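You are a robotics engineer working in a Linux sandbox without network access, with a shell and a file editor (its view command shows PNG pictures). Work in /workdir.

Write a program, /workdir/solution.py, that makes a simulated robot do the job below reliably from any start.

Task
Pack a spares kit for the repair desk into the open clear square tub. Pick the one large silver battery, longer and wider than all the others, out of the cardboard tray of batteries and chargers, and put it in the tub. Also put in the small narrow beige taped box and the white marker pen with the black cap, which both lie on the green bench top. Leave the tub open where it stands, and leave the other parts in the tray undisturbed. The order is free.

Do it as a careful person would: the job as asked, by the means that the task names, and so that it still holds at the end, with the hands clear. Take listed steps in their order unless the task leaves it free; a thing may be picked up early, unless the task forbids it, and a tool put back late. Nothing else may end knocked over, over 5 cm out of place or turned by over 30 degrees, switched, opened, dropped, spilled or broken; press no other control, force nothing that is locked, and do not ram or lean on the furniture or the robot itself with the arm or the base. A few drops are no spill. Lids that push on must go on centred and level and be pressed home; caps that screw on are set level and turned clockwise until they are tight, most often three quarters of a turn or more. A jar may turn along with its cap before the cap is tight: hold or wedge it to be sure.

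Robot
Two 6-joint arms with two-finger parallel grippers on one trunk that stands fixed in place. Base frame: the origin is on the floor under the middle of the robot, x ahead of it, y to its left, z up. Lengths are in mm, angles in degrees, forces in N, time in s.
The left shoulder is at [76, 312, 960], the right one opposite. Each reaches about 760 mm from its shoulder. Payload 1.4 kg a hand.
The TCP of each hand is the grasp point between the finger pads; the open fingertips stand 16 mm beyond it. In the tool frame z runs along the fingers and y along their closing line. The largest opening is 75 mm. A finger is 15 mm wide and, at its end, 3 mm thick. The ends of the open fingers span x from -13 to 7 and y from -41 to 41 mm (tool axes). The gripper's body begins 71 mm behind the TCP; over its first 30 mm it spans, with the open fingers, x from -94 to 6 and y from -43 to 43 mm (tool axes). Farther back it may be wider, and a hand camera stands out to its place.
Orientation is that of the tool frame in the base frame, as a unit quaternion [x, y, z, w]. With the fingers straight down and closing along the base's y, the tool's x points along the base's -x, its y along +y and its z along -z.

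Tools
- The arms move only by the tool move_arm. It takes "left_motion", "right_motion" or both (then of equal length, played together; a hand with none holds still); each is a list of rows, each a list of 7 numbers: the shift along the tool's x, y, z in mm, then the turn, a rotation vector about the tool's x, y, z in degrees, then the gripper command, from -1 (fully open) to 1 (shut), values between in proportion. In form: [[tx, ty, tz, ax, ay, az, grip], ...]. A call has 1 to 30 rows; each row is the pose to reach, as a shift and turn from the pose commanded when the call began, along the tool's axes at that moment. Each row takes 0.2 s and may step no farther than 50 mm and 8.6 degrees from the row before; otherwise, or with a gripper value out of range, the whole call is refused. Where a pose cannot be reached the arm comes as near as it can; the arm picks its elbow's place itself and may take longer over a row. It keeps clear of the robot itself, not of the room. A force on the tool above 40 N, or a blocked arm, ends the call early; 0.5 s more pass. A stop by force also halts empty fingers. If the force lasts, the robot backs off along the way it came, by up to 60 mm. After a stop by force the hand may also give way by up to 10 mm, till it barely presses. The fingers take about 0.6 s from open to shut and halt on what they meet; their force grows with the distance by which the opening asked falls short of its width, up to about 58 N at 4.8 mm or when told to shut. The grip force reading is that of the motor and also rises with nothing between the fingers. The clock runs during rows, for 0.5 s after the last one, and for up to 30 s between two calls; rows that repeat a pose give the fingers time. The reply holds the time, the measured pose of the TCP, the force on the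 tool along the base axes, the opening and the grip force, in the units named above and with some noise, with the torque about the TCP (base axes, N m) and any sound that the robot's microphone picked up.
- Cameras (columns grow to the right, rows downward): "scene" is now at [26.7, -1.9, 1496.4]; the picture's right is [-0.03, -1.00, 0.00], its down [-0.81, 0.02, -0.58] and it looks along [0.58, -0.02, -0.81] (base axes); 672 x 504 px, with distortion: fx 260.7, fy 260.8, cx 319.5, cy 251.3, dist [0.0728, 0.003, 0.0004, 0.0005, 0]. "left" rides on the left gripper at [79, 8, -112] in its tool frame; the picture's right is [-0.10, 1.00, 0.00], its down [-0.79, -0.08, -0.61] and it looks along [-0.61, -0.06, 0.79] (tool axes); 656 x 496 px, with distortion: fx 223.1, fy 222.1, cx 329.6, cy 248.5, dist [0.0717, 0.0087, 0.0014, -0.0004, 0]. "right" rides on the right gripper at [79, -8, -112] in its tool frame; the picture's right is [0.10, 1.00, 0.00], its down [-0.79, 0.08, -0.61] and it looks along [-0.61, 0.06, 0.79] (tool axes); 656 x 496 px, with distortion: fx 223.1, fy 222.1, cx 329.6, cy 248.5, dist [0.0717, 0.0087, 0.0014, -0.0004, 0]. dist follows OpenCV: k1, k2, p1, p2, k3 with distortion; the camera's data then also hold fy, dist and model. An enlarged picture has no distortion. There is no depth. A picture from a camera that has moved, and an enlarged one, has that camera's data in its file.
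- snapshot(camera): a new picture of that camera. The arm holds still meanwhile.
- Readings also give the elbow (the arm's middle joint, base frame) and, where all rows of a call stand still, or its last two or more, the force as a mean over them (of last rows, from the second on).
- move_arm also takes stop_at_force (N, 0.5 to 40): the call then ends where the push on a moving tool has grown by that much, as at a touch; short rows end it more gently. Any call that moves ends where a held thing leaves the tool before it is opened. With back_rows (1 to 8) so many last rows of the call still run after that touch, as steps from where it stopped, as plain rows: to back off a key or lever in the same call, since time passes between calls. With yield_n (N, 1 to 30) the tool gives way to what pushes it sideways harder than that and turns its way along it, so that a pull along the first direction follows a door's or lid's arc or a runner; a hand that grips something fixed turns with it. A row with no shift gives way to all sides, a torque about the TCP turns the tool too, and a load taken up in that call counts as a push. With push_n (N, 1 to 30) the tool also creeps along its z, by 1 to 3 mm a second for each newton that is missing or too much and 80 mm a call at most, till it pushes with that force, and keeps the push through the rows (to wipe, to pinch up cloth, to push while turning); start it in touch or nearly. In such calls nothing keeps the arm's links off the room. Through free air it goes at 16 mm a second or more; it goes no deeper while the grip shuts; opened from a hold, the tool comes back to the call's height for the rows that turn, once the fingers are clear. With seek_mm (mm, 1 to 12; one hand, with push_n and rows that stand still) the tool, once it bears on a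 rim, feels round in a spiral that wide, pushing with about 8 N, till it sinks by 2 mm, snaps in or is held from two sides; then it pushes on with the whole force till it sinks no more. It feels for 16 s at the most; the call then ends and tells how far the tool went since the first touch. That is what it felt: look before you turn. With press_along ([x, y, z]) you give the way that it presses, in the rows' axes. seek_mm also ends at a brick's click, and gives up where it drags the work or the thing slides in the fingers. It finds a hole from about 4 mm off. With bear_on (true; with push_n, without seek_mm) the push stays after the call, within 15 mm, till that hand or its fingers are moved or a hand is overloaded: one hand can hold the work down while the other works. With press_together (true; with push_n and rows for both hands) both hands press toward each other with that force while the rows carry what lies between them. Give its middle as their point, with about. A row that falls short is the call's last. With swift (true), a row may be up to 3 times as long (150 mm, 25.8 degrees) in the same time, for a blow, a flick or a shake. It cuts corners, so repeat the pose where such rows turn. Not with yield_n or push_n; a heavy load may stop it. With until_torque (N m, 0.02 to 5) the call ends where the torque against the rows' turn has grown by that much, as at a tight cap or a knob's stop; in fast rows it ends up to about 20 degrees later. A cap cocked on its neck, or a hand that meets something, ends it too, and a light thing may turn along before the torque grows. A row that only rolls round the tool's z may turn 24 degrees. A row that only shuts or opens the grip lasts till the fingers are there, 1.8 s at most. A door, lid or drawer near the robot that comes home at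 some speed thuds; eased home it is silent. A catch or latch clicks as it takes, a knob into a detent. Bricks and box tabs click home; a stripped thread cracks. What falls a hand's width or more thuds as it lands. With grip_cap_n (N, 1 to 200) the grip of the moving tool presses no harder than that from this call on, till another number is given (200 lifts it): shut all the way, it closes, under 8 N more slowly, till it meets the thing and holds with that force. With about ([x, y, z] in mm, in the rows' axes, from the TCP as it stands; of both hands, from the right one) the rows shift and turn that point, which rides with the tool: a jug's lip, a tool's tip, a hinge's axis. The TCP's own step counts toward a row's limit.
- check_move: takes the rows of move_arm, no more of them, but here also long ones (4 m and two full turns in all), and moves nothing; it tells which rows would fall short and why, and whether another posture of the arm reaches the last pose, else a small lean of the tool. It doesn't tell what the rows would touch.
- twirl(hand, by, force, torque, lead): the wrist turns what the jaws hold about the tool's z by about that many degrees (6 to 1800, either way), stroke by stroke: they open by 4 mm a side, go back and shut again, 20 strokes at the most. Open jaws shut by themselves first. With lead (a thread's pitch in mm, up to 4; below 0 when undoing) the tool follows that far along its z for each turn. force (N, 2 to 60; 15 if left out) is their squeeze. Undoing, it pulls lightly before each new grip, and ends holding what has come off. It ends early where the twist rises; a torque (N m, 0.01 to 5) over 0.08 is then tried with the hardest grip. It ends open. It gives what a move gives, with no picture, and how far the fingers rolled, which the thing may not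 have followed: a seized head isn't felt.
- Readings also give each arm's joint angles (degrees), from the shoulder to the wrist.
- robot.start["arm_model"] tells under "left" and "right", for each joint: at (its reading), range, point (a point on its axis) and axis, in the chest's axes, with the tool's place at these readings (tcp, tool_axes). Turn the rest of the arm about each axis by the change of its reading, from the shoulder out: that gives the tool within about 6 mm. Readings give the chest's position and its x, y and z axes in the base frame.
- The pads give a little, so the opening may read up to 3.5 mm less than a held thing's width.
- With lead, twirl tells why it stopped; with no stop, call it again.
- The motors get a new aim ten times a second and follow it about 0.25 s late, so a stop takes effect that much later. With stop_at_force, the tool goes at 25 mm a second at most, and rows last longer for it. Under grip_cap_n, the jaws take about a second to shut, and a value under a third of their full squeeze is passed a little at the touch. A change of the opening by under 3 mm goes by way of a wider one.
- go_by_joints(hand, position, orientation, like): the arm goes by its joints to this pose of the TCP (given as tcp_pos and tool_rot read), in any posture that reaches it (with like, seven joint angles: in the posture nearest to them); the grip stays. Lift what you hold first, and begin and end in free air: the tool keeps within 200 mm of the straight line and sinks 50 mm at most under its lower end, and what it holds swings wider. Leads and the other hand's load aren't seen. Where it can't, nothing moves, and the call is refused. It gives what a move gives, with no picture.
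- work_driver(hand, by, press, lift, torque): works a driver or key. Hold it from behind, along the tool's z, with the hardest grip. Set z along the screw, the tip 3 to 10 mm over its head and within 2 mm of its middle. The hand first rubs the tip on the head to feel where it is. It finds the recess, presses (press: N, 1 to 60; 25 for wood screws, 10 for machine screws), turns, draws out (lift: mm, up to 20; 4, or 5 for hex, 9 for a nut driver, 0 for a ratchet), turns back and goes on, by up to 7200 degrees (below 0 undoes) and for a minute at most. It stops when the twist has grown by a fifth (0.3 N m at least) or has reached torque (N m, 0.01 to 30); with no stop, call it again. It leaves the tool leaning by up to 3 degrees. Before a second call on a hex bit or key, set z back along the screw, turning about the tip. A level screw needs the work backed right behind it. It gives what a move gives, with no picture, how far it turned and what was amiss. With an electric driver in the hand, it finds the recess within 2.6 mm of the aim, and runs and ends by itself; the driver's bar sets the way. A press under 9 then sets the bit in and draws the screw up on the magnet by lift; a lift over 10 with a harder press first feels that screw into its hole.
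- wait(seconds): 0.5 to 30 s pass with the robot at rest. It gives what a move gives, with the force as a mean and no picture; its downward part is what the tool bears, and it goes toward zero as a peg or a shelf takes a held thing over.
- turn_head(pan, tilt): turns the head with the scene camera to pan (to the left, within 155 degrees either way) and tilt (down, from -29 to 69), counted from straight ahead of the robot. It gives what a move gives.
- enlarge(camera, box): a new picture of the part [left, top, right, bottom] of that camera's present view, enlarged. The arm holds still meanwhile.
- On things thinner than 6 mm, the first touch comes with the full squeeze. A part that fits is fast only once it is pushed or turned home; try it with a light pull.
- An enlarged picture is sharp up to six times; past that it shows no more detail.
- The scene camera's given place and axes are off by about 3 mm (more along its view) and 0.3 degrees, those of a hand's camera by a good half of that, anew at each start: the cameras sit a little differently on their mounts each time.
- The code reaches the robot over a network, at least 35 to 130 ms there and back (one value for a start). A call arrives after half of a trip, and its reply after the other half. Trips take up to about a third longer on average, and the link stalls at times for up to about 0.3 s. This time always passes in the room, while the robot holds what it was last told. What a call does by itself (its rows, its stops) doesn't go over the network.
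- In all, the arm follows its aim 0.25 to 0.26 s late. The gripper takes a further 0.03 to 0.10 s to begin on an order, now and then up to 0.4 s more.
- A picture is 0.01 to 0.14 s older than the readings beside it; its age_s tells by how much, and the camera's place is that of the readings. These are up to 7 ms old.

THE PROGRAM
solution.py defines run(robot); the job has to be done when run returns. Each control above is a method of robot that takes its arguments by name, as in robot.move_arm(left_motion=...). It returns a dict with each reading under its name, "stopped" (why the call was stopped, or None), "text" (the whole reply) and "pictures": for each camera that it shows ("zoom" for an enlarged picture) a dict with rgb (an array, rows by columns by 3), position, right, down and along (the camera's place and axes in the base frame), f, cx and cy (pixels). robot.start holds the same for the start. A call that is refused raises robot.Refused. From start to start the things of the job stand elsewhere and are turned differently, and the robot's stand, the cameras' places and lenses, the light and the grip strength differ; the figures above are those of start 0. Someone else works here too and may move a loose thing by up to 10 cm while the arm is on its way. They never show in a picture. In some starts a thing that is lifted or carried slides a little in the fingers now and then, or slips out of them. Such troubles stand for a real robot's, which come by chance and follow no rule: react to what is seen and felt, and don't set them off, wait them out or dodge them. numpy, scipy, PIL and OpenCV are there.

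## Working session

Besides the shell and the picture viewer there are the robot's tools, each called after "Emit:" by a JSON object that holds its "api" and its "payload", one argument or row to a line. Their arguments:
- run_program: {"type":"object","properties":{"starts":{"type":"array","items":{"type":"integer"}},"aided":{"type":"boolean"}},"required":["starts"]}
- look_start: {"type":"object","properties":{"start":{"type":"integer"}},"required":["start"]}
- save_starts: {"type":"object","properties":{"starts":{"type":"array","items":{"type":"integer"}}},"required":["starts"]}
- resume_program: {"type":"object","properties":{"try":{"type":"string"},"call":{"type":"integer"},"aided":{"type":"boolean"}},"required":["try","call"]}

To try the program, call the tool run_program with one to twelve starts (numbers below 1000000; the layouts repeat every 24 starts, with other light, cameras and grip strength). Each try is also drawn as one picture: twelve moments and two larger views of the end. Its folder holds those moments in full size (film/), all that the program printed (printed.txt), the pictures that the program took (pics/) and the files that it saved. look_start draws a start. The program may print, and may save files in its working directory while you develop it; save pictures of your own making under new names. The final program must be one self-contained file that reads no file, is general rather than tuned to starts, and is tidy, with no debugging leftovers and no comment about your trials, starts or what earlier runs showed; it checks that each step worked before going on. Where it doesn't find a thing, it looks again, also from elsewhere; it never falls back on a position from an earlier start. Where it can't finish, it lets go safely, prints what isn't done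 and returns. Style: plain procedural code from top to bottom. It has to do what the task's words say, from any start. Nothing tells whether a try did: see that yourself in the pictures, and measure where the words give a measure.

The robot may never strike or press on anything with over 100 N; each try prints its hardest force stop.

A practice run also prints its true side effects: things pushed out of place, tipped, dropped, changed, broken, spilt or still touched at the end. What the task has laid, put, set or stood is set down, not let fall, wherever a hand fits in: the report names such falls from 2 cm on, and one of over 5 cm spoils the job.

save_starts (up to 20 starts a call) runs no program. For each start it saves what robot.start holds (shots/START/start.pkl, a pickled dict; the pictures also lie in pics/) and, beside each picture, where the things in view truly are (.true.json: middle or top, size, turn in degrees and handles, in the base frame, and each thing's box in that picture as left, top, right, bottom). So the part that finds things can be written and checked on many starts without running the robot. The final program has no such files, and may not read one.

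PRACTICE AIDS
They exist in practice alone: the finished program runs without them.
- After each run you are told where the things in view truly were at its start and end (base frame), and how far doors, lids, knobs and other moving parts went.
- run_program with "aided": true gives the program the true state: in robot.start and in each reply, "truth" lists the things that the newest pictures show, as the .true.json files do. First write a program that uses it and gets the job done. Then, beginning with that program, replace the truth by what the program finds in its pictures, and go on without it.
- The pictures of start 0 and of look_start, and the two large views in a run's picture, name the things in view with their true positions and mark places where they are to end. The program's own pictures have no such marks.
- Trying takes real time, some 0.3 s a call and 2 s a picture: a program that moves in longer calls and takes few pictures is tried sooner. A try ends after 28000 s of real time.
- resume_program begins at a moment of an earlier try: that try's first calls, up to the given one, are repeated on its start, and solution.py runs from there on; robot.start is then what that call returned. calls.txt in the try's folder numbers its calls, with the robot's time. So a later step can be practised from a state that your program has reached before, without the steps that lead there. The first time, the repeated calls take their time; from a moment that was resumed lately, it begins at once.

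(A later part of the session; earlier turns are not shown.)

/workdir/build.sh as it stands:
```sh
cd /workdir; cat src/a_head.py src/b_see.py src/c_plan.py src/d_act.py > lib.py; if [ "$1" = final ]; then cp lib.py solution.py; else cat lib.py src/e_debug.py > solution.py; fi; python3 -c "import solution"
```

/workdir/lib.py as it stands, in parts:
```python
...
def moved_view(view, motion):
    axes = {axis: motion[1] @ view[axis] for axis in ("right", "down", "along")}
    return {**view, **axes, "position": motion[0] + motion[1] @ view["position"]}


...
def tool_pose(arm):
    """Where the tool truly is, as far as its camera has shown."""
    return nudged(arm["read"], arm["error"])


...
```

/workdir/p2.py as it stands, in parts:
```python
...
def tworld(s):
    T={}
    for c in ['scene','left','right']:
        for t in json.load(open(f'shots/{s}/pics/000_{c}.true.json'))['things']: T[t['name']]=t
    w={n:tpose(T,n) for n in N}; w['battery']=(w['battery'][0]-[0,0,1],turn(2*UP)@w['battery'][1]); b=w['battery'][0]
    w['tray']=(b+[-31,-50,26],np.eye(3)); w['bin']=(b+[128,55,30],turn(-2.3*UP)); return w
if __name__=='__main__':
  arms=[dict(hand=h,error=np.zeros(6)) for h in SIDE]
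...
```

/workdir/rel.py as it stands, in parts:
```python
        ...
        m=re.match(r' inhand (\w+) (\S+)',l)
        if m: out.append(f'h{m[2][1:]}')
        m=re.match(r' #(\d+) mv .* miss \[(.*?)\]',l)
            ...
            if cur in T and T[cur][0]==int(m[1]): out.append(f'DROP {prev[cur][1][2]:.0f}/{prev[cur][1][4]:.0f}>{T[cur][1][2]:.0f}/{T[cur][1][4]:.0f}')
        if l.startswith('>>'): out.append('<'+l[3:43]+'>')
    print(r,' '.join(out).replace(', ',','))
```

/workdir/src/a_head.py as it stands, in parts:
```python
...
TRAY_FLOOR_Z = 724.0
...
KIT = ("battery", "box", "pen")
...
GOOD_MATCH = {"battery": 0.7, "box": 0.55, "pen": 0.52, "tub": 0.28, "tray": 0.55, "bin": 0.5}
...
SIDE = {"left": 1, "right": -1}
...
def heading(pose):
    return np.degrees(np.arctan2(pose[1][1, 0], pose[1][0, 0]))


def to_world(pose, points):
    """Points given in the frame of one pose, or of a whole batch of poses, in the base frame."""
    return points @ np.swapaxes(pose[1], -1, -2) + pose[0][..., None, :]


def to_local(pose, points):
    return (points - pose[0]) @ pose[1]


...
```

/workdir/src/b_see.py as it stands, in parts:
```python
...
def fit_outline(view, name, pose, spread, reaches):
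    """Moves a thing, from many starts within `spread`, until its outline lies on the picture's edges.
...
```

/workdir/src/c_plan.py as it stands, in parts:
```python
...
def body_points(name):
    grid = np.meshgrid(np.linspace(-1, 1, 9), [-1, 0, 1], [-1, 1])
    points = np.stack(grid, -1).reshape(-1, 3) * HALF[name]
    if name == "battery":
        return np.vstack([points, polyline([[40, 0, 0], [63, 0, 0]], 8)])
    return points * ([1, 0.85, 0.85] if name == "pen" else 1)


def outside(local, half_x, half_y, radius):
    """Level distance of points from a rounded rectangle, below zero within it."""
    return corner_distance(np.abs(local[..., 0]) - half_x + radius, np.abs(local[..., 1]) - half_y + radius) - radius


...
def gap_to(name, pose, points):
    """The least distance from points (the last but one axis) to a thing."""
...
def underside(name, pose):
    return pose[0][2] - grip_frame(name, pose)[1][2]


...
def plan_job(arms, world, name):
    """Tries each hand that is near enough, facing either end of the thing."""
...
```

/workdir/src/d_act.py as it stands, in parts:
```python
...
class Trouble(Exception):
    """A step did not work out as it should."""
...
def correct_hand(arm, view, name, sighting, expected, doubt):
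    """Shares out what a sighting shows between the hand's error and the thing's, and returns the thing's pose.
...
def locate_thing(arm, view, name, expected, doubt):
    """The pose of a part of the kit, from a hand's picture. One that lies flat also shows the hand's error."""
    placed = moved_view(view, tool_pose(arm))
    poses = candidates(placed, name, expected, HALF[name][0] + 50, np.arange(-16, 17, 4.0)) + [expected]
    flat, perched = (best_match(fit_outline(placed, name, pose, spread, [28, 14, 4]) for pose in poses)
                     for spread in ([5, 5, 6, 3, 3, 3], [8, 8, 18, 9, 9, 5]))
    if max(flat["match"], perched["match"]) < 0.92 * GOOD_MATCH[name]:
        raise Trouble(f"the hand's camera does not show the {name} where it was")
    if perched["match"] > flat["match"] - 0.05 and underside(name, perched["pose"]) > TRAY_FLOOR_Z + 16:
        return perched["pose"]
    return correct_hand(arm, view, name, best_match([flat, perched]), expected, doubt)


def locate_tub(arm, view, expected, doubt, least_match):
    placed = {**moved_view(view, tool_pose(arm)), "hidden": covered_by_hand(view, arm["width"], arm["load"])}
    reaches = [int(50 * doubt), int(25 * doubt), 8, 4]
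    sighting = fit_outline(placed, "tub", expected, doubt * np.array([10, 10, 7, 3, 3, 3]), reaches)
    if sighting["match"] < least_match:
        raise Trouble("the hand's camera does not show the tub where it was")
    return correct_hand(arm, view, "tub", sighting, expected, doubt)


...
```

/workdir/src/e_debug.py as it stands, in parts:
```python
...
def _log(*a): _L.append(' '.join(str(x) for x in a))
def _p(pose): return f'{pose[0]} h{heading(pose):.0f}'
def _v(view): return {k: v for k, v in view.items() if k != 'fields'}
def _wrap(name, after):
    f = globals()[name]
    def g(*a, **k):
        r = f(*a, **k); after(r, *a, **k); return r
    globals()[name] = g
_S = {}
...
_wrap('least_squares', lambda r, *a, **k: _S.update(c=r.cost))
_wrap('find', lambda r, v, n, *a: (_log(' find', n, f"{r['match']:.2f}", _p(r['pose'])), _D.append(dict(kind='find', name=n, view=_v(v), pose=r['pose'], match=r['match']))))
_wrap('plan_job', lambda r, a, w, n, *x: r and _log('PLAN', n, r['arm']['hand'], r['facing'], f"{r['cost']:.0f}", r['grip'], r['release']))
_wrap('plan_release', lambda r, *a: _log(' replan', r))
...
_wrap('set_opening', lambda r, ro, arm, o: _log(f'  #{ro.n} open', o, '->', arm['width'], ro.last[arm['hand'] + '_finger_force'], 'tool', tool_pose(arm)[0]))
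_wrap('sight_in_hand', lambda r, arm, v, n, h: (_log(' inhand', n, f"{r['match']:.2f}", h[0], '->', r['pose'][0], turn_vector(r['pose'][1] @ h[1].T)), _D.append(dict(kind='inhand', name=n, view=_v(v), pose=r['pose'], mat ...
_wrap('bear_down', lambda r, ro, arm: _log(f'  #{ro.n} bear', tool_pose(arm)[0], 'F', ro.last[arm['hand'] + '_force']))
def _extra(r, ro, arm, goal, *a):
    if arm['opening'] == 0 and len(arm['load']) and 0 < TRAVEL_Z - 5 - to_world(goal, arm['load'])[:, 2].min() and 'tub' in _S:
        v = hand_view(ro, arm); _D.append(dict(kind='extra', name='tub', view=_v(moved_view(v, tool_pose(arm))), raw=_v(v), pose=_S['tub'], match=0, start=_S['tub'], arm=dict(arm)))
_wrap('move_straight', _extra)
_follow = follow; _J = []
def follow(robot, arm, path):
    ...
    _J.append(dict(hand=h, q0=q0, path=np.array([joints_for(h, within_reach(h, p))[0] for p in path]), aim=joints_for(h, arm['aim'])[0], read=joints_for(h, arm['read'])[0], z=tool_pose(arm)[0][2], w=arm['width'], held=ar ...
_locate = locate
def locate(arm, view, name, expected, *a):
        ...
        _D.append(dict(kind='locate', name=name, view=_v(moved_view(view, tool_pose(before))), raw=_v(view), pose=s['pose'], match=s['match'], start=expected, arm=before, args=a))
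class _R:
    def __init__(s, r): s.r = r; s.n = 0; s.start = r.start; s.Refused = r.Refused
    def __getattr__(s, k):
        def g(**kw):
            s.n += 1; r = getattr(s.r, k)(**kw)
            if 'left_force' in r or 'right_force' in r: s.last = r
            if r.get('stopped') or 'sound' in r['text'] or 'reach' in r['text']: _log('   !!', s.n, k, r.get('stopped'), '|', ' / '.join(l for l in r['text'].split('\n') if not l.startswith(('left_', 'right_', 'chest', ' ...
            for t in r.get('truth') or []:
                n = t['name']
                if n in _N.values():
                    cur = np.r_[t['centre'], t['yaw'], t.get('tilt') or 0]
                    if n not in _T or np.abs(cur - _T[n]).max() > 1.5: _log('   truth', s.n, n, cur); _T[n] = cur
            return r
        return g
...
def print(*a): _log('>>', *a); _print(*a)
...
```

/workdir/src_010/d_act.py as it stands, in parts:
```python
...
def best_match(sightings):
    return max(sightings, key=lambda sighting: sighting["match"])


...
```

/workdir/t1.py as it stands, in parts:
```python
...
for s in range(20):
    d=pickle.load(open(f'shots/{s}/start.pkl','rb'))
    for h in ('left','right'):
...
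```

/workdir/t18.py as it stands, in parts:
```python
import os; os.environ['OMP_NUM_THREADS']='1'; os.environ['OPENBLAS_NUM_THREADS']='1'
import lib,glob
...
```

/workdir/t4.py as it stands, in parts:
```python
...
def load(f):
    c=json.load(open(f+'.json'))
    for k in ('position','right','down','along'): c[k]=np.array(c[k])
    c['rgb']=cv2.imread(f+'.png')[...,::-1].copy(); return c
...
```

```bash
cd /workdir; python3 - <<'E'
def sub(f,a,b):
    s=open(f).read(); assert a in s,(f,a); open(f,'w').write(s.replace(a,b))
f='src/d_act.py'
s=open(f).read()
a=s.index('    flat, perched = ('); b=s.index('def locate_tub')
s=s[:a]+'''    sighting = best_match(fit_outline(placed, name, pose, spread, [28, 14, 4])
                          for pose in poses for spread in ([5, 5, 6, 3, 3, 3], [8, 8, 18, 9, 9, 5]))
    if sighting["match"] < 0.92 * GOOD_MATCH[name]:
        raise Trouble(f"the hand's camera does not show the {name} where it was")
    if max(underside(name, expected), underside(name, sighting["pose"])) > TRAY_FLOOR_Z + 15:
        return sighting["pose"]
    return correct_hand(arm, view, name, sighting, expected, doubt)


'''+s[b:]
open(f,'w').write(s)
E
sh build.sh final; cat > t19.py <<'E'
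import os; os.environ['OMP_NUM_THREADS']='1'; os.environ['OPENBLAS_NUM_THREADS']='1'
from p2 import *
from multiprocessing import Pool
arms=[dict(hand=h,error=np.zeros(6)) for h in SIDE]
def job(a):
    s,n,k=a; w=tworld(s); rng=np.random.default_rng(s*10+k)
    for o in KIT[:KIT.index(n)]: w[o]=(np.r_[w['tub'][0][:2],730 if o=='battery' else 753],np.eye(3))
    while True:
        an=rng.uniform(0,6.28); p=(w[n][0]+rng.uniform(40,100)*np.array([np.cos(an),np.sin(an),0]),w[n][1]); B=to_world(p,body_points(n))
        if outside(to_local(w['tub'],B),70,64,20).min()>8 and outside(to_local(w['tray'],B),235,212,0).min()>8 and all(gap_to(o,w[o],B)>8 for o in KIT if o!=n) and p[0][0]>w['tray'][0][0]-235: break
    w[n]=p; pl=plan_job(arms,w,n)
    return f"{s} {n} {p[0][:2]} h{heading(p):.0f} tubgap {outside(to_local(w['tub'],B),70,64,20).min():.0f} traygap {outside(to_local(w['tray'],B),235,212,0).min():.0f} {pl['arm']['hand']} cost {pl['cost']:.0f} {pl['grip']} {pl['release']}",pl['cost']
if __name__=='__main__':
    for s in range(0,20,4):
        st=pickle.load(open(f'shots/{s}/start.pkl','rb')); print(st['left_joint angles'],st['right_joint angles'])
    with Pool(2) as p: R=p.map(job,[(s,n,k) for s in range(20) for n in ('box','pen') for k in range(3)])
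    print('\n'.join(t for t,c in R if c>35)); print(len(R))
E
time python3 t19.py
```

```text
[-37.7, 4.6, 0.0, 93.1, 81.9, 90.6, -37.5] [41.7, 12.4, 0.0, 83.7, 84.0, 90.4, 41.6]
[-36.1, 5.2, 0.0, 92.3, 82.1, 90.5, -36.0] [40.1, 8.8, 0.0, 88.0, 83.0, 90.2, 39.9]
[-33.8, 5.5, 0.0, 91.9, 82.1, 90.2, -33.5] [40.6, 9.9, 0.0, 86.6, 83.1, 89.6, 40.5]
[-37.8, 4.7, 0.0, 92.7, 82.1, 90.6, -37.9] [43.7, 16.6, 0.0, 78.1, 84.8, 89.4, 43.6]
[-35.2, 4.2, 0.0, 93.5, 81.8, 90.5, -35.0] [28.8, 12.0, 0.0, 84.2, 83.4, 89.6, 28.7]
3 box [574. -98.] h-8 tubgap 20 traygap 177 left cost 46 [29. 53. -7.] [ 12. -18.  -9.  -1.  42. -11.]
16 pen [536.  53.] h-34 tubgap 14 traygap 13 right cost 57 [ 12.  21. -15.] [-8.  1. 24. 25. 43.  1.]
17 box [568. -75.] h72 tubgap 10 traygap 137 right cost 38 [23. 53.  4.] [ 9. 17. 13. -8. 47. 16.]
120
real	2m39.079s
user	5m4.303s
sys	0m0.135s
```

```bash
cd /workdir; python3 - <<'E'
s=open('src/e_debug.py').read()
a=s.index("_wrap('find'"); b=s.index("_wrap('plan_job'")
s=s[:a]+"""_wrap('seek', lambda r, w, vs, n, t: (_log(' find', n, f"{_S['s']['match']:.2f}", _p(w.get(n, _S['s']['pose']))), _D.append(dict(kind='find', name=n, view=_v(min(vs, key=lambda v: abs(v['middle'][1] - _S['s']['pose'][0][1]))), pose=_S['s']['pose'], match=_S['s']['match']))))
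"""+s[b:]
s=s.replace("lambda r, arm, v, n, h:","lambda r, v, n, h:").replace("start=h, arm=dict(arm))","start=h)")
a=s.index("def _extra"); b=s.index("_follow = follow")
s=s[:a]+s[b:]
a=s.index("_locate = locate"); b=s.index("class _R")
s=s[:a]+'''def _located(f, name, arm, view, expected, args):
    before = dict(arm); _S['c'] = -1
    try: return f()
    finally:
        s = _S['s']; _log(' locate', name, f"{s['match']:.2f} cost {_S['c']:.1f} err", arm['error'], 'at', s['pose'][0])
        _D.append(dict(kind='locate', name=name, view=_v(moved_view(view, tool_pose(before))), raw=_v(view), pose=s['pose'], match=s['match'], start=expected, arm=before, args=args))
_lt, _lu = locate_thing, locate_tub
def locate_thing(arm, view, name, expected, *a): return _located(lambda: _lt(arm, view, name, expected, *a), name, arm, view, expected, a)
def locate_tub(arm, view, expected, *a): return _located(lambda: _lu(arm, view, expected, *a), 'tub', arm, view, expected, a)
'''+s[b:]
open('src/e_debug.py','w').write(s)
s=open('rel.py').read()
s=s.replace("""        if m: out.append(f'h{m[2][1:]}')""","""        if m:
            a,b,c=(np.array(x.split(),float) for x in re.findall(r'\\[(.*?)\\]',l)); big=np.linalg.norm(a-b)>5 or np.linalg.norm(c)>8
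            out.append(f'h{m[2][1:]}'+(f'({np.linalg.norm(a-b):.0f}mm,{np.linalg.norm(c):.0f}d)' if big else ''))""").replace("l[3:43]","l[3:][-52:]").replace("if l.startswith('>>'):","if l.startswith('>>') and not l.startswith('>> The '):")
open('rel.py','w').write(s)
E
sh build.sh; python3 -m pyflakes lib.py 2>/dev/null
```

```text
(no output)
```

Emit:
{"api": "run_program", "payload": {
  "starts": [7],
  "aided": true
}}

```text
start 7: the program ran to its end; ended at 296 s after 130 calls; force stops 0; side effects: none; picture: runs/012_start7/film.png
truly, at the start (base frame, mm): large battery middle [620.0, 355.0, 731.0], turned -92.0 degrees; clear kit tub middle [655.0, -42.0, 770.0], turned -3.0 degrees; narrow taped box middle [422.0, -152.0, 740.0], turned 73.0 degrees; marker pen middle [471.0, 12.0, 729.0], turned 102.0 degrees; kit leaflet middle [407.0, 478.0, 753.0], its own corners [[437.0, 520.0, 752.0], [383.0, 524.0, 752.0], [377.0, 436.0, 752.0], [431.0, 432.0, 753.0]], 100% lying open; folded leaflet middle [407.0, 469.0, 752.0], turned -178.0 degrees; folded leaflet middle [408.0, 467.0, 749.0], turned 179.0 degrees; folded leaflet middle [408.0, 472.0, 740.0], turned 177.0 degrees; fitting guide middle [437.0, 468.0, 756.0], its own corners [[491.0, 518.0, 734.0], [378.0, 517.0, 759.0], [380.0, 417.0, 764.0], [495.0, 419.0, 739.0]], 100% lying open; folded leaflet middle [409.0, 470.0, 732.0], turned 179.0 degrees; folded leaflet middle [408.0, 469.0, 728.0], turned 178.0 degrees; small battery middle [410.0, 336.0, 750.0], turned 140.0 degrees; small battery middle [421.0, 350.0, 743.0], turned 77.0 degrees; small battery middle [455.0, 340.0, 744.0], turned 0.0 degrees; usb charger middle [491.0, 429.0, 758.0], turned -150.0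 degrees; small battery middle [417.0, 349.0, 735.0], turned 108.0 degrees
truly, at the end (base frame, mm): large battery middle [675.0, -35.0, 728.0], turned 10.0 degrees; clear kit tub middle [655.0, -42.0, 770.0], turned -3.0 degrees; narrow taped box middle [652.0, -35.0, 753.0], turned 3.0 degrees; marker pen middle [654.0, -73.0, 750.0], turned 178.0 degrees; fitting guide middle [437.0, 468.0, 755.0], its own corners [[492.0, 518.0, 735.0], [377.0, 516.0, 757.0], [380.0, 417.0, 764.0], [495.0, 419.0, 739.0]], 100% lying open; usb charger middle [491.0, 429.0, 758.0], turned -150.0 degrees; small battery middle [410.0, 336.0, 750.0], turned 140.0 degrees; small battery middle [421.0, 350.0, 743.0], turned 77.0 degrees; usb charger middle [480.0, 419.0, 737.0], turned -63.0 degrees; usb charger middle [492.0, 427.0, 749.0], turned -155.0 degrees; usb charger middle [504.0, 467.0, 742.0], turned -178.0 degrees; small battery middle [455.0, 340.0, 744.0], turned 0.0 degrees; small battery middle [417.0, 349.0, 735.0], turned 108.0 degrees; usb charger middle [511.0, 515.0, 729.0], turned -164.0 degrees; usb charger middle [524.0, 497.0, 740.0], turned -170.0 degrees; usb charger middle [492.0, 393.0, 743.0], turned -150.0 degrees
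truly, parts that move: ring-marked carton tongue turns from 18 (shut) to 108 (open) degrees: 100 at the start, 100 to 100 on the way, 100 at the end; ring-marked carton lid turns from 0 (shut) to 150 (open) degrees: 88 at the start, 88 to 88 on the way, 88 at the end; dot-marked carton bottom plain-side flap turns from 0 (shut) to 120 (open) degrees: 89.9 at the start, 89.9 to 89.9 on the way, 89.9 at the end; dot-marked carton bottom tongue turns from 18 (shut) to 108 (open) degrees: 108 at the start, 108 to 108 on the way, 108 at the end; dot-marked carton bottom lid turns from 0 (shut) to 150 (open) degrees: 90 at the start, 90 to 90 on the way, 90 at the end; dot-marked carton bottom seam-side flap turns from 0 (shut) to 120 (open) degrees: 90 at the start, 90 to 90 on the way, 90 at the end; ring-marked carton plain-side flap turns from 0 (shut) to 120 (open) degrees: 92 at the start, 92 to 92 on the way, 92 at the end; ring-marked carton seam-side flap turns from 0 (shut) to 120 (open) degrees: 92 at the start, 92 to 92 on the way, 92 at the end
The battery is in the tub.
The box is in the tub.
The pen is in the tub.
```

```bash
cd /workdir; python3 rel.py $(ls runs | grep 012_); grep " find" runs/012_start7/log.txt | tail -12
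```

```text
012_start7 
  battery left -1 -0 b.92/2 b.92/1 b.88/0 miss[1,0,0] w28.7 h.87 h.72 t.88/0 h.77 t.66/2 miss[0,0,3] DROP 763/47>728/0 
  box right -1 -14 b.86/1 b.86/0 b.85/0 miss[-3,-1,-2] w48.4 h.81 h.79 t.71/1 h.65 t.71/1 miss[-2,1,2] DROP 758/10>753/0 
  pen right 1 9 p.84/1 p.84/0 p.82/0 miss[-2,0,8] w15.7 h.75 h.71 t.57/1 h.73 t.72/0 miss[-1,-1,1] DROP 771/38>750/17
 find tray 0.83 [592.8 310.6 756. ] h-1
 find bin 0.83 [746.9 412.9 762. ] h-3
 find tub 0.50 [652.1 -49.3 770. ] h176
 find battery 0.59 [ 309.  -123.1  728.5] h-0
 find box 0.67 [662.9 -48.4 740. ] h1
 find pen 0.75 [470.6   4.2 729. ] h101
 find tray 0.82 [592.7 310.5 756. ] h-1
 find bin 0.83 [746.9 412.9 762. ] h-3
 find tub 0.49 [652.  -49.3 770. ] h176
 find battery 0.60 [ 309.1 -123.2  728.5] h-0
 find box 0.64 [663.4 -42.7 740. ] h3
 find pen 0.65 [667.7 -84.3 729. ] h176
```

Emit:
{"api": "run_program", "payload": {
  "starts": [6,9,10,11,12,13,14,15,18,19,40,41],
  "aided": true
}}

```text
start 6: the program ran to its end; ended at 310 s after 131 calls; force stops 0; side effects: none; picture: runs/013_start6/film.png
truly, at the start (base frame, mm): large battery middle [570.0, 405.0, 731.0], turned -92.0 degrees; clear kit tub middle [597.0, 35.0, 770.0], turned -21.0 degrees; narrow taped box middle [394.0, -38.0, 740.0], turned -15.0 degrees; marker pen middle [351.0, 112.0, 729.0], turned -165.0 degrees; kit leaflet middle [357.0, 528.0, 753.0], its own corners [[387.0, 570.0, 752.0], [333.0, 574.0, 752.0], [327.0, 486.0, 752.0], [381.0, 482.0, 753.0]], 100% lying open; folded leaflet middle [357.0, 519.0, 752.0], turned -178.0 degrees; folded leaflet middle [358.0, 517.0, 749.0], turned 179.0 degrees; folded leaflet middle [358.0, 522.0, 743.0], turned -177.0 degrees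; folded leaflet middle [359.0, 522.0, 740.0], turned 177.0 degrees; folded leaflet middle [357.0, 521.0, 738.0], turned 176.0 degrees; fitting guide middle [387.0, 518.0, 756.0], its own corners [[441.0, 568.0, 734.0], [328.0, 567.0, 759.0], [330.0, 467.0, 764.0], [445.0, 469.0, 739.0]], 100% lying open; folded leaflet middle [358.0, 523.0, 734.0], turned -180.0 degrees; folded leaflet middle [359.0, 520.0, 732.0], turned 179.0 degrees; folded leaflet middle [357.0, 521.0, 729.0], turned -178.0 degrees; folded leaflet middle [358.0, 519.0, 728.0], turned 178.0 degrees; folded leaflet middle [357.0, 518.0, 726.0], turned 180.0 degrees
truly, at the end (base frame, mm): large battery middle [606.0, 45.0, 728.0], turned -23.0 degrees; clear kit tub middle [597.0, 35.0, 770.0], turned -21.0 degrees; narrow taped box middle [591.0, 42.0, 753.0], turned -20.0 degrees; marker pen middle [600.0, 36.0, 782.0], turned 119.0 degrees; fitting guide middle [387.0, 518.0, 755.0], its own corners [[442.0, 568.0, 735.0], [327.0, 566.0, 756.0], [330.0, 466.0, 763.0], [445.0, 469.0, 739.0]], 100% lying open; small battery middle [360.0, 386.0, 750.0], turned 140.0 degrees; small battery middle [371.0, 400.0, 743.0], turned 77.0 degrees; usb charger middle [441.0, 479.0, 758.0], turned -150.0 degrees; small battery middle [405.0, 390.0, 744.0], turned 1.0 degrees; small battery middle [367.0, 399.0, 735.0], turned 108.0 degrees; usb charger middle [430.0, 469.0, 737.0], turned -63.0 degrees; usb charger middle [442.0, 477.0, 749.0], turned -155.0 degrees; small battery middle [369.0, 379.0, 728.0], turned -162.0 degrees; usb charger middle [454.0, 518.0, 742.0], turned -177.0 degrees; usb charger middle [442.0, 443.0, 743.0], turned -150.0 degrees; small battery middle [371.0, 338.0, 753.0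], turned 88.0 degrees
truly, parts that move: dot-marked carton bottom plain-side flap turns from 0 (shut) to 120 (open) degrees: 89.9 at the start, 89.9 to 89.9 on the way, 89.9 at the end; ring-marked carton tongue turns from 18 (shut) to 108 (open) degrees: 100 at the start, 100 to 100 on the way, 100 at the end; dot-marked carton bottom tongue turns from 18 (shut) to 108 (open) degrees: 108 at the start, 108 to 108 on the way, 108 at the end; ring-marked carton seam-side flap turns from 0 (shut) to 120 (open) degrees: 92 at the start, 92 to 92 on the way, 92 at the end; ring-marked carton lid turns from 0 (shut) to 150 (open) degrees: 88 at the start, 88 to 88 on the way, 88 at the end; dot-marked carton bottom lid turns from 0 (shut) to 150 (open) degrees: 90 at the start, 90 to 90 on the way, 90 at the end; ring-marked carton plain-side flap turns from 0 (shut) to 120 (open) degrees: 92 at the start, 92 to 92 on the way, 92 at the end
The battery is in the tub.
The box is in the tub.
The pen is in the tub.

start 9: the program ran to its end; ended at 342 s after 147 calls; force stops 0; side effects: none; picture: runs/013_start9/film.png
truly, at the start (base frame, mm): large battery middle [570.0, 405.0, 731.0], turned -92.0 degrees; clear kit tub middle [560.0, 34.0, 770.0], turned -172.0 degrees; narrow taped box middle [438.0, -224.0, 740.0], turned 39.0 degrees; marker pen middle [382.0, 54.0, 729.0], turned -87.0 degrees; folded leaflet middle [357.0, 519.0, 752.0], turned -178.0 degrees; folded leaflet middle [358.0, 517.0, 749.0], turned 179.0 degrees; fitting guide middle [387.0, 518.0, 756.0], its own corners [[441.0, 568.0, 734.0], [328.0, 567.0, 759.0], [330.0, 467.0, 764.0], [445.0, 469.0, 739.0]], 100% lying open; folded leaflet middle [359.0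, 522.0, 740.0], turned 177.0 degrees; folded leaflet middle [357.0, 521.0, 738.0], turned 176.0 degrees; folded leaflet middle [359.0, 520.0, 732.0], turned 179.0 degrees; small battery middle [360.0, 386.0, 750.0], turned 140.0 degrees; folded leaflet middle [358.0, 519.0, 728.0], turned 178.0 degrees; folded leaflet middle [357.0, 518.0, 726.0], turned 180.0 degrees; small battery middle [371.0, 400.0, 743.0], turned 77.0 degrees; small battery middle [405.0, 390.0, 744.0], turned 0.0 degrees; small battery middle [367.0, 399.0, 735.0], turned 108.0 degrees
truly, at the end (base frame, mm): large battery middle [565.0, 34.0, 728.0], turned -83.0 degrees; clear kit tub middle [560.0, 34.0, 770.0], turned -172.0 degrees; narrow taped box middle [556.0, 28.0, 753.0], turned 11.0 degrees; marker pen middle [561.0, 37.0, 783.0], turned -32.0 degrees; fitting guide middle [387.0, 518.0, 755.0], its own corners [[442.0, 568.0, 735.0], [327.0, 566.0, 757.0], [330.0, 466.0, 764.0], [445.0, 469.0, 739.0]], 100% lying open; small battery middle [360.0, 386.0, 750.0], turned 140.0 degrees; usb charger middle [441.0, 479.0, 758.0], turned -150.0 degrees; small battery middle [371.0, 400.0, 743.0], turned 77.0 degrees; small battery middle [405.0, 390.0, 744.0], turned 1.0 degrees; small battery middle [367.0, 399.0, 735.0], turned 108.0 degrees; usb charger middle [430.0, 469.0, 737.0], turned -63.0 degrees; usb charger middle [442.0, 477.0, 749.0], turned -155.0 degrees; usb charger middle [454.0, 518.0, 742.0], turned -177.0 degrees; usb charger middle [443.0, 443.0, 743.0], turned -150.0 degrees; small battery middle [371.0, 338.0, 753.0], turned 88.0 degrees; usb charger middle [474.0, 547.0, 740.0], turned -170.0 degrees
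truly, parts that move: dot-marked carton bottom plain-side flap turns from 0 (shut) to 120 (open) degrees: 89.9 at the start, 89.9 to 89.9 on the way, 89.9 at the end; ring-marked carton tongue turns from 18 (shut) to 108 (open) degrees: 100 at the start, 100 to 100 on the way, 100 at the end; ring-marked carton seam-side flap turns from 0 (shut) to 120 (open) degrees: 92 at the start, 92 to 92 on the way, 92 at the end; ring-marked carton lid turns from 0 (shut) to 150 (open) degrees: 88 at the start, 88 to 88 on the way, 88 at the end
Fetching the box: the box has moved.
The battery is in the tub.
The box is in the tub.
The pen is in the tub.

start 10: the program ran to its end; ended at 317 s after 130 calls; force stops 0; side effects: none; picture: runs/013_start10/film.png
truly, at the start (base frame, mm): large battery middle [620.0, 356.0, 731.0], turned -92.0 degrees; clear kit tub middle [633.0, -7.0, 770.0], turned 173.0 degrees; narrow taped box middle [457.0, -158.0, 740.0], turned 62.0 degrees; marker pen middle [369.0, -42.0, 729.0], turned -102.0 degrees; kit leaflet middle [407.0, 478.0, 753.0], its own corners [[436.0, 520.0, 752.0], [383.0, 524.0, 752.0], [377.0, 436.0, 752.0], [431.0, 433.0, 753.0]], 100% lying open; folded leaflet middle [407.0, 469.0, 752.0], turned -178.0 degrees; folded leaflet middle [408.0, 467.0, 749.0], turned 179.0 degrees; folded leaflet middle [408.0, 472.0, 740.0], turned 177.0 degrees; folded leaflet middle [407.0, 471.0, 738.0], turned 176.0 degrees; fitting guide middle [437.0, 468.0, 756.0], its own corners [[491.0, 519.0, 734.0], [377.0, 517.0, 759.0], [379.0, 417.0, 764.0], [494.0, 419.0, 739.0]], 100% lying open; folded leaflet middle [408.0, 470.0, 732.0], turned 179.0 degrees; folded leaflet middle [408.0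, 469.0, 728.0], turned 178.0 degrees; small battery middle [410.0, 336.0, 750.0], turned 140.0 degrees; small battery middle [421.0, 351.0, 743.0], turned 77.0 degrees; small battery middle [455.0, 340.0, 744.0], turned 0.0 degrees; small battery middle [417.0, 349.0, 735.0], turned 108.0 degrees
truly, at the end (base frame, mm): large battery middle [634.0, -26.0, 728.0], turned 176.0 degrees; clear kit tub middle [633.0, -7.0, 770.0], turned 173.0 degrees; narrow taped box middle [630.0, 9.0, 749.0], turned 1.0 degrees; marker pen middle [621.0, 8.0, 778.0], turned -147.0 degrees; fitting guide middle [437.0, 468.0, 755.0], its own corners [[492.0, 519.0, 735.0], [377.0, 516.0, 757.0], [380.0, 417.0, 764.0], [494.0, 419.0, 739.0]], 100% lying open; usb charger middle [490.0, 429.0, 758.0], turned -150.0 degrees; small battery middle [410.0, 336.0, 750.0], turned 140.0 degrees; small battery middle [421.0, 351.0, 743.0], turned 77.0 degrees; usb charger middle [480.0, 419.0, 737.0], turned -63.0 degrees; usb charger middle [492.0, 427.0, 749.0], turned -155.0 degrees; small battery middle [455.0, 340.0, 744.0], turned 1.0 degrees; small battery middle [417.0, 349.0, 735.0], turned 108.0 degrees; usb charger middle [504.0, 468.0, 742.0], turned -177.0 degrees; small battery middle [418.0, 329.0, 728.0], turned -162.0 degrees; usb charger middle [511.0, 515.0, 729.0], turned -164.0 degrees; usb charger middle [524.0, 498.0, 740.0], turned -170.0 degrees
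truly, parts that move: ring-marked carton tongue turns from 18 (shut) to 108 (open) degrees: 100 at the start, 100 to 100 on the way, 100 at the end; dot-marked carton bottom plain-side flap turns from 0 (shut) to 120 (open) degrees: 89.9 at the start, 89.9 to 89.9 on the way, 89.9 at the end; ring-marked carton lid turns from 0 (shut) to 150 (open) degrees: 88 at the start, 88 to 88 on the way, 88 at the end; dot-marked carton bottom tongue turns from 18 (shut) to 108 (open) degrees: 108 at the start, 108 to 108 on the way, 108 at the end; dot-marked carton bottom lid turns from 0 (shut) to 150 (open) degrees: 90 at the start, 90 to 90 on the way, 90 at the end; ring-marked carton seam-side flap turns from 0 (shut) to 120 (open) degrees: 92 at the start, 92 to 92 on the way, 92 at the end
The battery is in the tub.
The box is in the tub.
The pen is in the tub.

start 11: the program ran to its end; ended at 306 s after 131 calls; force stops 0; side effects: none; picture: runs/013_start11/film.png
truly, at the start (base frame, mm): large battery middle [570.0, 355.0, 731.0], turned -92.0 degrees; clear kit tub middle [574.0, 3.0, 770.0], turned 7.0 degrees; narrow taped box middle [377.0, -234.0, 740.0], turned 142.0 degrees; marker pen middle [359.0, 27.0, 729.0], turned -144.0 degrees; small battery middle [366.0, 162.0, 758.0], turned -164.0 degrees; small battery middle [353.0, 171.0, 750.0], turned 158.0 degrees; small battery middle [357.0, 151.0, 743.0], turned -141.0 degrees; small battery middle [369.0, 177.0, 735.0], turned 101.0 degrees; small battery middle [355.0, 208.0, 738.0], turned -161.0 degrees; small battery middle [406.0, 206.0, 748.0], turned 24.0 degrees; small battery middle [387.0, 153.0, 728.0], turned -63.0 degrees; small battery middle [341.0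, 207.0, 728.0], turned -112.0 degrees; small battery middle [448.0, 163.0, 743.0], turned -36.0 degrees; small battery middle [387.0, 213.0, 735.0], turned -39.0 degrees; small battery middle [428.0, 201.0, 750.0], turned -126.0 degrees; small battery middle [379.0, 208.0, 728.0], turned -93.0 degrees
truly, at the end (base frame, mm): large battery middle [579.0, -10.0, 728.0], turned 0.0 degrees; clear kit tub middle [574.0, 3.0, 770.0], turned 7.0 degrees; narrow taped box middle [569.0, -1.0, 753.0], turned -173.0 degrees; marker pen middle [576.0, 4.0, 782.0], turned -131.0 degrees; fitting guide middle [387.0, 468.0, 755.0], its own corners [[442.0, 518.0, 735.0], [327.0, 516.0, 757.0], [330.0, 416.0, 764.0], [445.0, 419.0, 739.0]], 100% lying open; usb charger middle [441.0, 429.0, 758.0], turned -150.0 degrees; usb charger middle [442.0, 427.0, 749.0], turned -155.0 degrees; usb charger middle [430.0, 419.0, 737.0], turned -63.0 degrees; usb charger middle [454.0, 468.0, 742.0], turned -177.0 degrees; usb charger middle [461.0, 515.0, 729.0], turned -164.0 degrees; small battery middle [371.0, 350.0, 743.0], turned 77.0 degrees; small battery middle [360.0, 336.0, 750.0], turned 140.0 degrees; usb charger middle [474.0, 497.0, 740.0], turned -170.0 degrees; small battery middle [405.0, 340.0, 744.0], turned 1.0 degrees; small battery middle [367.0, 349.0, 735.0], turned 108.0 degrees; usb charger middle [443.0, 393.0, 743.0], turned -150.0 degrees
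truly, parts that move: dot-marked carton bottom plain-side flap turns from 0 (shut) to 120 (open) degrees: 89.9 at the start, 89.9 to 89.9 on the way, 89.9 at the end; ring-marked carton tongue turns from 18 (shut) to 108 (open) degrees: 100 at the start, 100 to 100 on the way, 100 at the end; ring-marked carton lid turns from 0 (shut) to 150 (open) degrees: 88 at the start, 88 to 88 on the way, 88 at the end; ring-marked carton seam-side flap turns from 0 (shut) to 120 (open) degrees: 92 at the start, 92 to 92 on the way, 92 at the end; dot-marked carton bottom tongue turns from 18 (shut) to 108 (open) degrees: 108 at the start, 108 to 108 on the way, 108 at the end; ring-marked carton plain-side flap turns from 0 (shut) to 120 (open) degrees: 92 at the start, 92 to 92 on the way, 92 at the end
The battery is in the tub.
The box is in the tub.
The pen is in the tub.

start 12: the program ran to its end; ended at 296 s after 130 calls; force stops 0; side effects: none; picture: runs/013_start12/film.png
truly, at the start (base frame, mm): large battery middle [570.0, 355.0, 731.0], turned -92.0 degrees; clear kit tub middle [600.0, 5.0, 770.0], turned 180.0 degrees; narrow taped box middle [587.0, -139.0, 740.0], turned 43.0 degrees; marker pen middle [403.0, -34.0, 729.0], turned -165.0 degrees; kit leaflet middle [357.0, 478.0, 753.0], its own corners [[387.0, 520.0, 752.0], [333.0, 524.0, 752.0], [327.0, 436.0, 752.0], [381.0, 432.0, 753.0]], 100% lying open; folded leaflet middle [357.0, 469.0, 752.0], turned -178.0 degrees; folded leaflet middle [358.0, 467.0, 749.0], turned 179.0 degrees; folded leaflet middle [357.0, 472.0, 743.0], turned -177.0 degrees; fitting guide middle [387.0, 468.0, 756.0], its own corners [[441.0, 518.0, 734.0], [328.0, 517.0, 759.0],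 [330.0, 417.0, 764.0], [445.0, 419.0, 739.0]], 100% lying open; folded leaflet middle [358.0, 472.0, 740.0], turned 177.0 degrees; folded leaflet middle [357.0, 471.0, 738.0], turned 176.0 degrees; folded leaflet middle [358.0, 473.0, 734.0], turned -180.0 degrees; folded leaflet middle [359.0, 470.0, 732.0], turned 179.0 degrees; folded leaflet middle [357.0, 471.0, 729.0], turned -178.0 degrees; folded leaflet middle [358.0, 469.0, 728.0], turned 178.0 degrees; folded leaflet middle [357.0, 468.0, 726.0], turned 180.0 degrees
truly, at the end (base frame, mm): large battery middle [629.0, 2.0, 728.0], turned -90.0 degrees; clear kit tub middle [600.0, 5.0, 770.0], turned 180.0 degrees; narrow taped box middle [605.0, 9.0, 752.0], turned 1.0 degrees; marker pen middle [602.0, 9.0, 780.0], turned -140.0 degrees; fitting guide middle [387.0, 468.0, 755.0], its own corners [[442.0, 518.0, 735.0], [327.0, 516.0, 757.0], [330.0, 416.0, 764.0], [445.0, 419.0, 739.0]], 100% lying open; usb charger middle [441.0, 429.0, 758.0], turned -150.0 degrees; usb charger middle [442.0, 427.0, 749.0], turned -155.0 degrees; usb charger middle [430.0, 419.0, 737.0], turned -63.0 degrees; usb charger middle [454.0, 468.0, 742.0], turned -177.0 degrees; small battery middle [360.0, 336.0, 750.0], turned 140.0 degrees; small battery middle [371.0, 350.0, 743.0], turned 77.0 degrees; small battery middle [405.0, 340.0, 744.0], turned 1.0 degrees; small battery middle [367.0, 349.0, 735.0], turned 108.0 degrees; usb charger middle [461.0, 515.0, 729.0], turned -164.0 degrees; usb charger middle [474.0, 497.0, 740.0], turned -170.0 degrees; usb charger middle [443.0, 393.0, 743.0], turned -150.0 degrees
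truly, parts that move: dot-marked carton bottom plain-side flap turns from 0 (shut) to 120 (open) degrees: 89.9 at the start, 89.9 to 89.9 on the way, 89.9 at the end; ring-marked carton tongue turns from 18 (shut) to 108 (open) degrees: 100 at the start, 100 to 100 on the way, 100 at the end; dot-marked carton bottom tongue turns from 18 (shut) to 108 (open) degrees: 108 at the start, 108 to 108 on the way, 108 at the end; dot-marked carton bottom lid turns from 0 (shut) to 150 (open) degrees: 90 at the start, 90 to 90 on the way, 90 at the end; ring-marked carton seam-side flap turns from 0 (shut) to 120 (open) degrees: 92 at the start, 92 to 92 on the way, 92 at the end; ring-marked carton lid turns from 0 (shut) to 150 (open) degrees: 88 at the start, 88 to 88 on the way, 88 at the end; dot-marked carton bottom seam-side flap turns from 0 (shut) to 120 (open) degrees: 90 at the start, 90 to 90 on the way, 90 at the end; ring-marked carton plain-side flap turns from 0 (shut) to 120 (open) degrees: 92 at the start, 92 to 92 on the way, 92 at the end
The battery is in the tub.
The box is in the tub.
The pen is in the tub.

start 13: the program ran to its end; ended at 308 s after 130 calls; force stops 0; side effects: none; picture: runs/013_start13/film.png
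truly, at the start (base frame, mm): large battery middle [620.0, 355.0, 731.0], turned -92.0 degrees; clear kit tub middle [587.0, -21.0, 770.0], turned -91.0 degrees; narrow taped box middle [403.0, -204.0, 740.0], turned 71.0 degrees; marker pen middle [458.0, -35.0, 729.0], turned 80.0 degrees; kit leaflet middle [407.0, 478.0, 753.0], its own corners [[437.0, 520.0, 752.0], [383.0, 524.0, 752.0], [377.0, 436.0, 752.0], [431.0, 432.0, 753.0]], 100% lying open; folded leaflet middle [407.0, 469.0, 752.0], turned -178.0 degrees; folded leaflet middle [408.0, 467.0, 749.0], turned 179.0 degrees; folded leaflet middle [408.0, 472.0, 740.0], turned 177.0 degrees; fitting guide middle [437.0, 468.0, 756.0], its own corners [[491.0, 518.0, 734.0], [378.0, 517.0, 759.0], [380.0, 417.0, 764.0], [495.0, 419.0, 739.0]], 100% lying open; folded leaflet middle [409.0, 470.0, 732.0], turned 179.0 degrees; folded leaflet middle [408.0, 469.0, 728.0], turned 178.0 degrees; small battery middle [410.0, 336.0, 750.0], turned 140.0 degrees; small battery middle [421.0, 350.0, 743.0], turned 77.0 degrees; usb charger middle [491.0, 429.0, 758.0], turned -150.0 degrees; small battery middle [455.0, 340.0, 744.0], turned 0.0 degrees; small battery middle [417.0, 349.0, 735.0], turned 108.0 degrees
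truly, at the end (base frame, mm): large battery middle [624.0, -15.0, 728.0], turned -89.0 degrees; clear kit tub middle [587.0, -21.0, 770.0], turned -91.0 degrees; narrow taped box middle [579.0, -29.0, 749.0], turned 2.0 degrees; marker pen middle [591.0, -30.0, 779.0], turned 56.0 degrees; fitting guide middle [437.0, 468.0, 755.0], its own corners [[492.0, 518.0, 735.0], [377.0, 516.0, 757.0], [380.0, 416.0, 764.0], [495.0, 419.0, 739.0]], 100% lying open; usb charger middle [491.0, 429.0, 758.0], turned -150.0 degrees; usb charger middle [480.0, 419.0, 737.0], turned -63.0 degrees; small battery middle [421.0, 350.0, 743.0], turned 77.0 degrees; small battery middle [410.0, 336.0, 750.0], turned 140.0 degrees; usb charger middle [492.0, 427.0, 749.0], turned -155.0 degrees; usb charger middle [504.0, 468.0, 742.0], turned -177.0 degrees; small battery middle [417.0, 349.0, 735.0], turned 108.0 degrees; small battery middle [455.0, 340.0, 744.0], turned 1.0 degrees; usb charger middle [511.0, 515.0, 729.0], turned -164.0 degrees; usb charger middle [524.0, 497.0, 740.0], turned -170.0 degrees; usb charger middle [493.0, 393.0, 743.0], turned -150.0 degrees
truly, parts that move: dot-marked carton bottom plain-side flap turns from 0 (shut) to 120 (open) degrees: 89.9 at the start, 89.9 to 89.9 on the way, 89.9 at the end; ring-marked carton tongue turns from 18 (shut) to 108 (open) degrees: 100 at the start, 100 to 100 on the way, 100 at the end; ring-marked carton seam-side flap turns from 0 (shut) to 120 (open) degrees: 92 at the start, 92 to 92 on the way, 92 at the end; ring-marked carton lid turns from 0 (shut) to 150 (open) degrees: 88 at the start, 88 to 88 on the way, 88 at the end
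The battery is in the tub.
The box is in the tub.
The pen is in the tub.

start 14: the program ran to its end; ended at 293 s after 128 calls; force stops 0; side effects: none; picture: runs/013_start14/film.png
truly, at the start (base frame, mm): large battery middle [620.0, 405.0, 731.0], turned -92.0 degrees; clear kit tub middle [647.0, 43.0, 770.0], turned -165.0 degrees; narrow taped box middle [556.0, -181.0, 740.0], turned 30.0 degrees; marker pen middle [450.0, 35.0, 729.0], turned -58.0 degrees; folded leaflet middle [407.0, 519.0, 752.0], turned -178.0 degrees; folded leaflet middle [408.0, 517.0, 749.0], turned 179.0 degrees; folded leaflet middle [409.0, 522.0, 740.0], turned 177.0 degrees; fitting guide middle [437.0, 518.0, 756.0], its own corners [[491.0, 568.0, 734.0], [378.0, 567.0, 759.0], [380.0, 467.0, 764.0], [495.0, 469.0, 739.0]], 100% lying open; folded leaflet middle [409.0, 520.0, 732.0], turned 179.0 degrees; folded leaflet middle [408.0, 519.0, 728.0], turned 178.0 degrees; small battery middle [410.0, 386.0, 750.0], turned 140.0 degrees; small battery middle [421.0, 400.0, 743.0], turned 77.0 degrees; small battery middle [455.0, 390.0, 744.0], turned 0.0 degrees; small battery middle [417.0, 399.0, 735.0], turned 108.0 degrees; small battery middle [419.0, 379.0, 728.0], turned -162.0 degrees; usb charger middle [491.0, 479.0, 758.0], turned -150.0 degrees
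truly, at the end (base frame, mm): large battery middle [663.0, 33.0, 728.0], turned -167.0 degrees; clear kit tub middle [647.0, 43.0, 770.0], turned -165.0 degrees; narrow taped box middle [658.0, 42.0, 753.0], turned 15.0 degrees; marker pen middle [641.0, 45.0, 782.0], turned -133.0 degrees; fitting guide middle [437.0, 518.0, 755.0], its own corners [[492.0, 568.0, 735.0], [377.0, 566.0, 757.0], [380.0, 466.0, 764.0], [495.0, 469.0, 739.0]], 100% lying open; small battery middle [410.0, 386.0, 750.0], turned 140.0 degrees; small battery middle [421.0, 400.0, 743.0], turned 77.0 degrees; small battery middle [417.0, 399.0, 735.0], turned 108.0 degrees; usb charger middle [491.0, 479.0, 758.0], turned -150.0 degrees; small battery middle [455.0, 390.0, 744.0], turned 0.0 degrees; usb charger middle [480.0, 469.0, 737.0], turned -63.0 degrees; usb charger middle [492.0, 477.0, 749.0], turned -155.0 degrees; usb charger middle [504.0, 518.0, 742.0], turned -177.0 degrees; usb charger middle [493.0, 443.0, 743.0], turned -150.0 degrees; small battery middle [422.0, 338.0, 753.0], turned 88.0 degrees; small battery middle [404.0, 330.0, 735.0], turned 162.0 degrees
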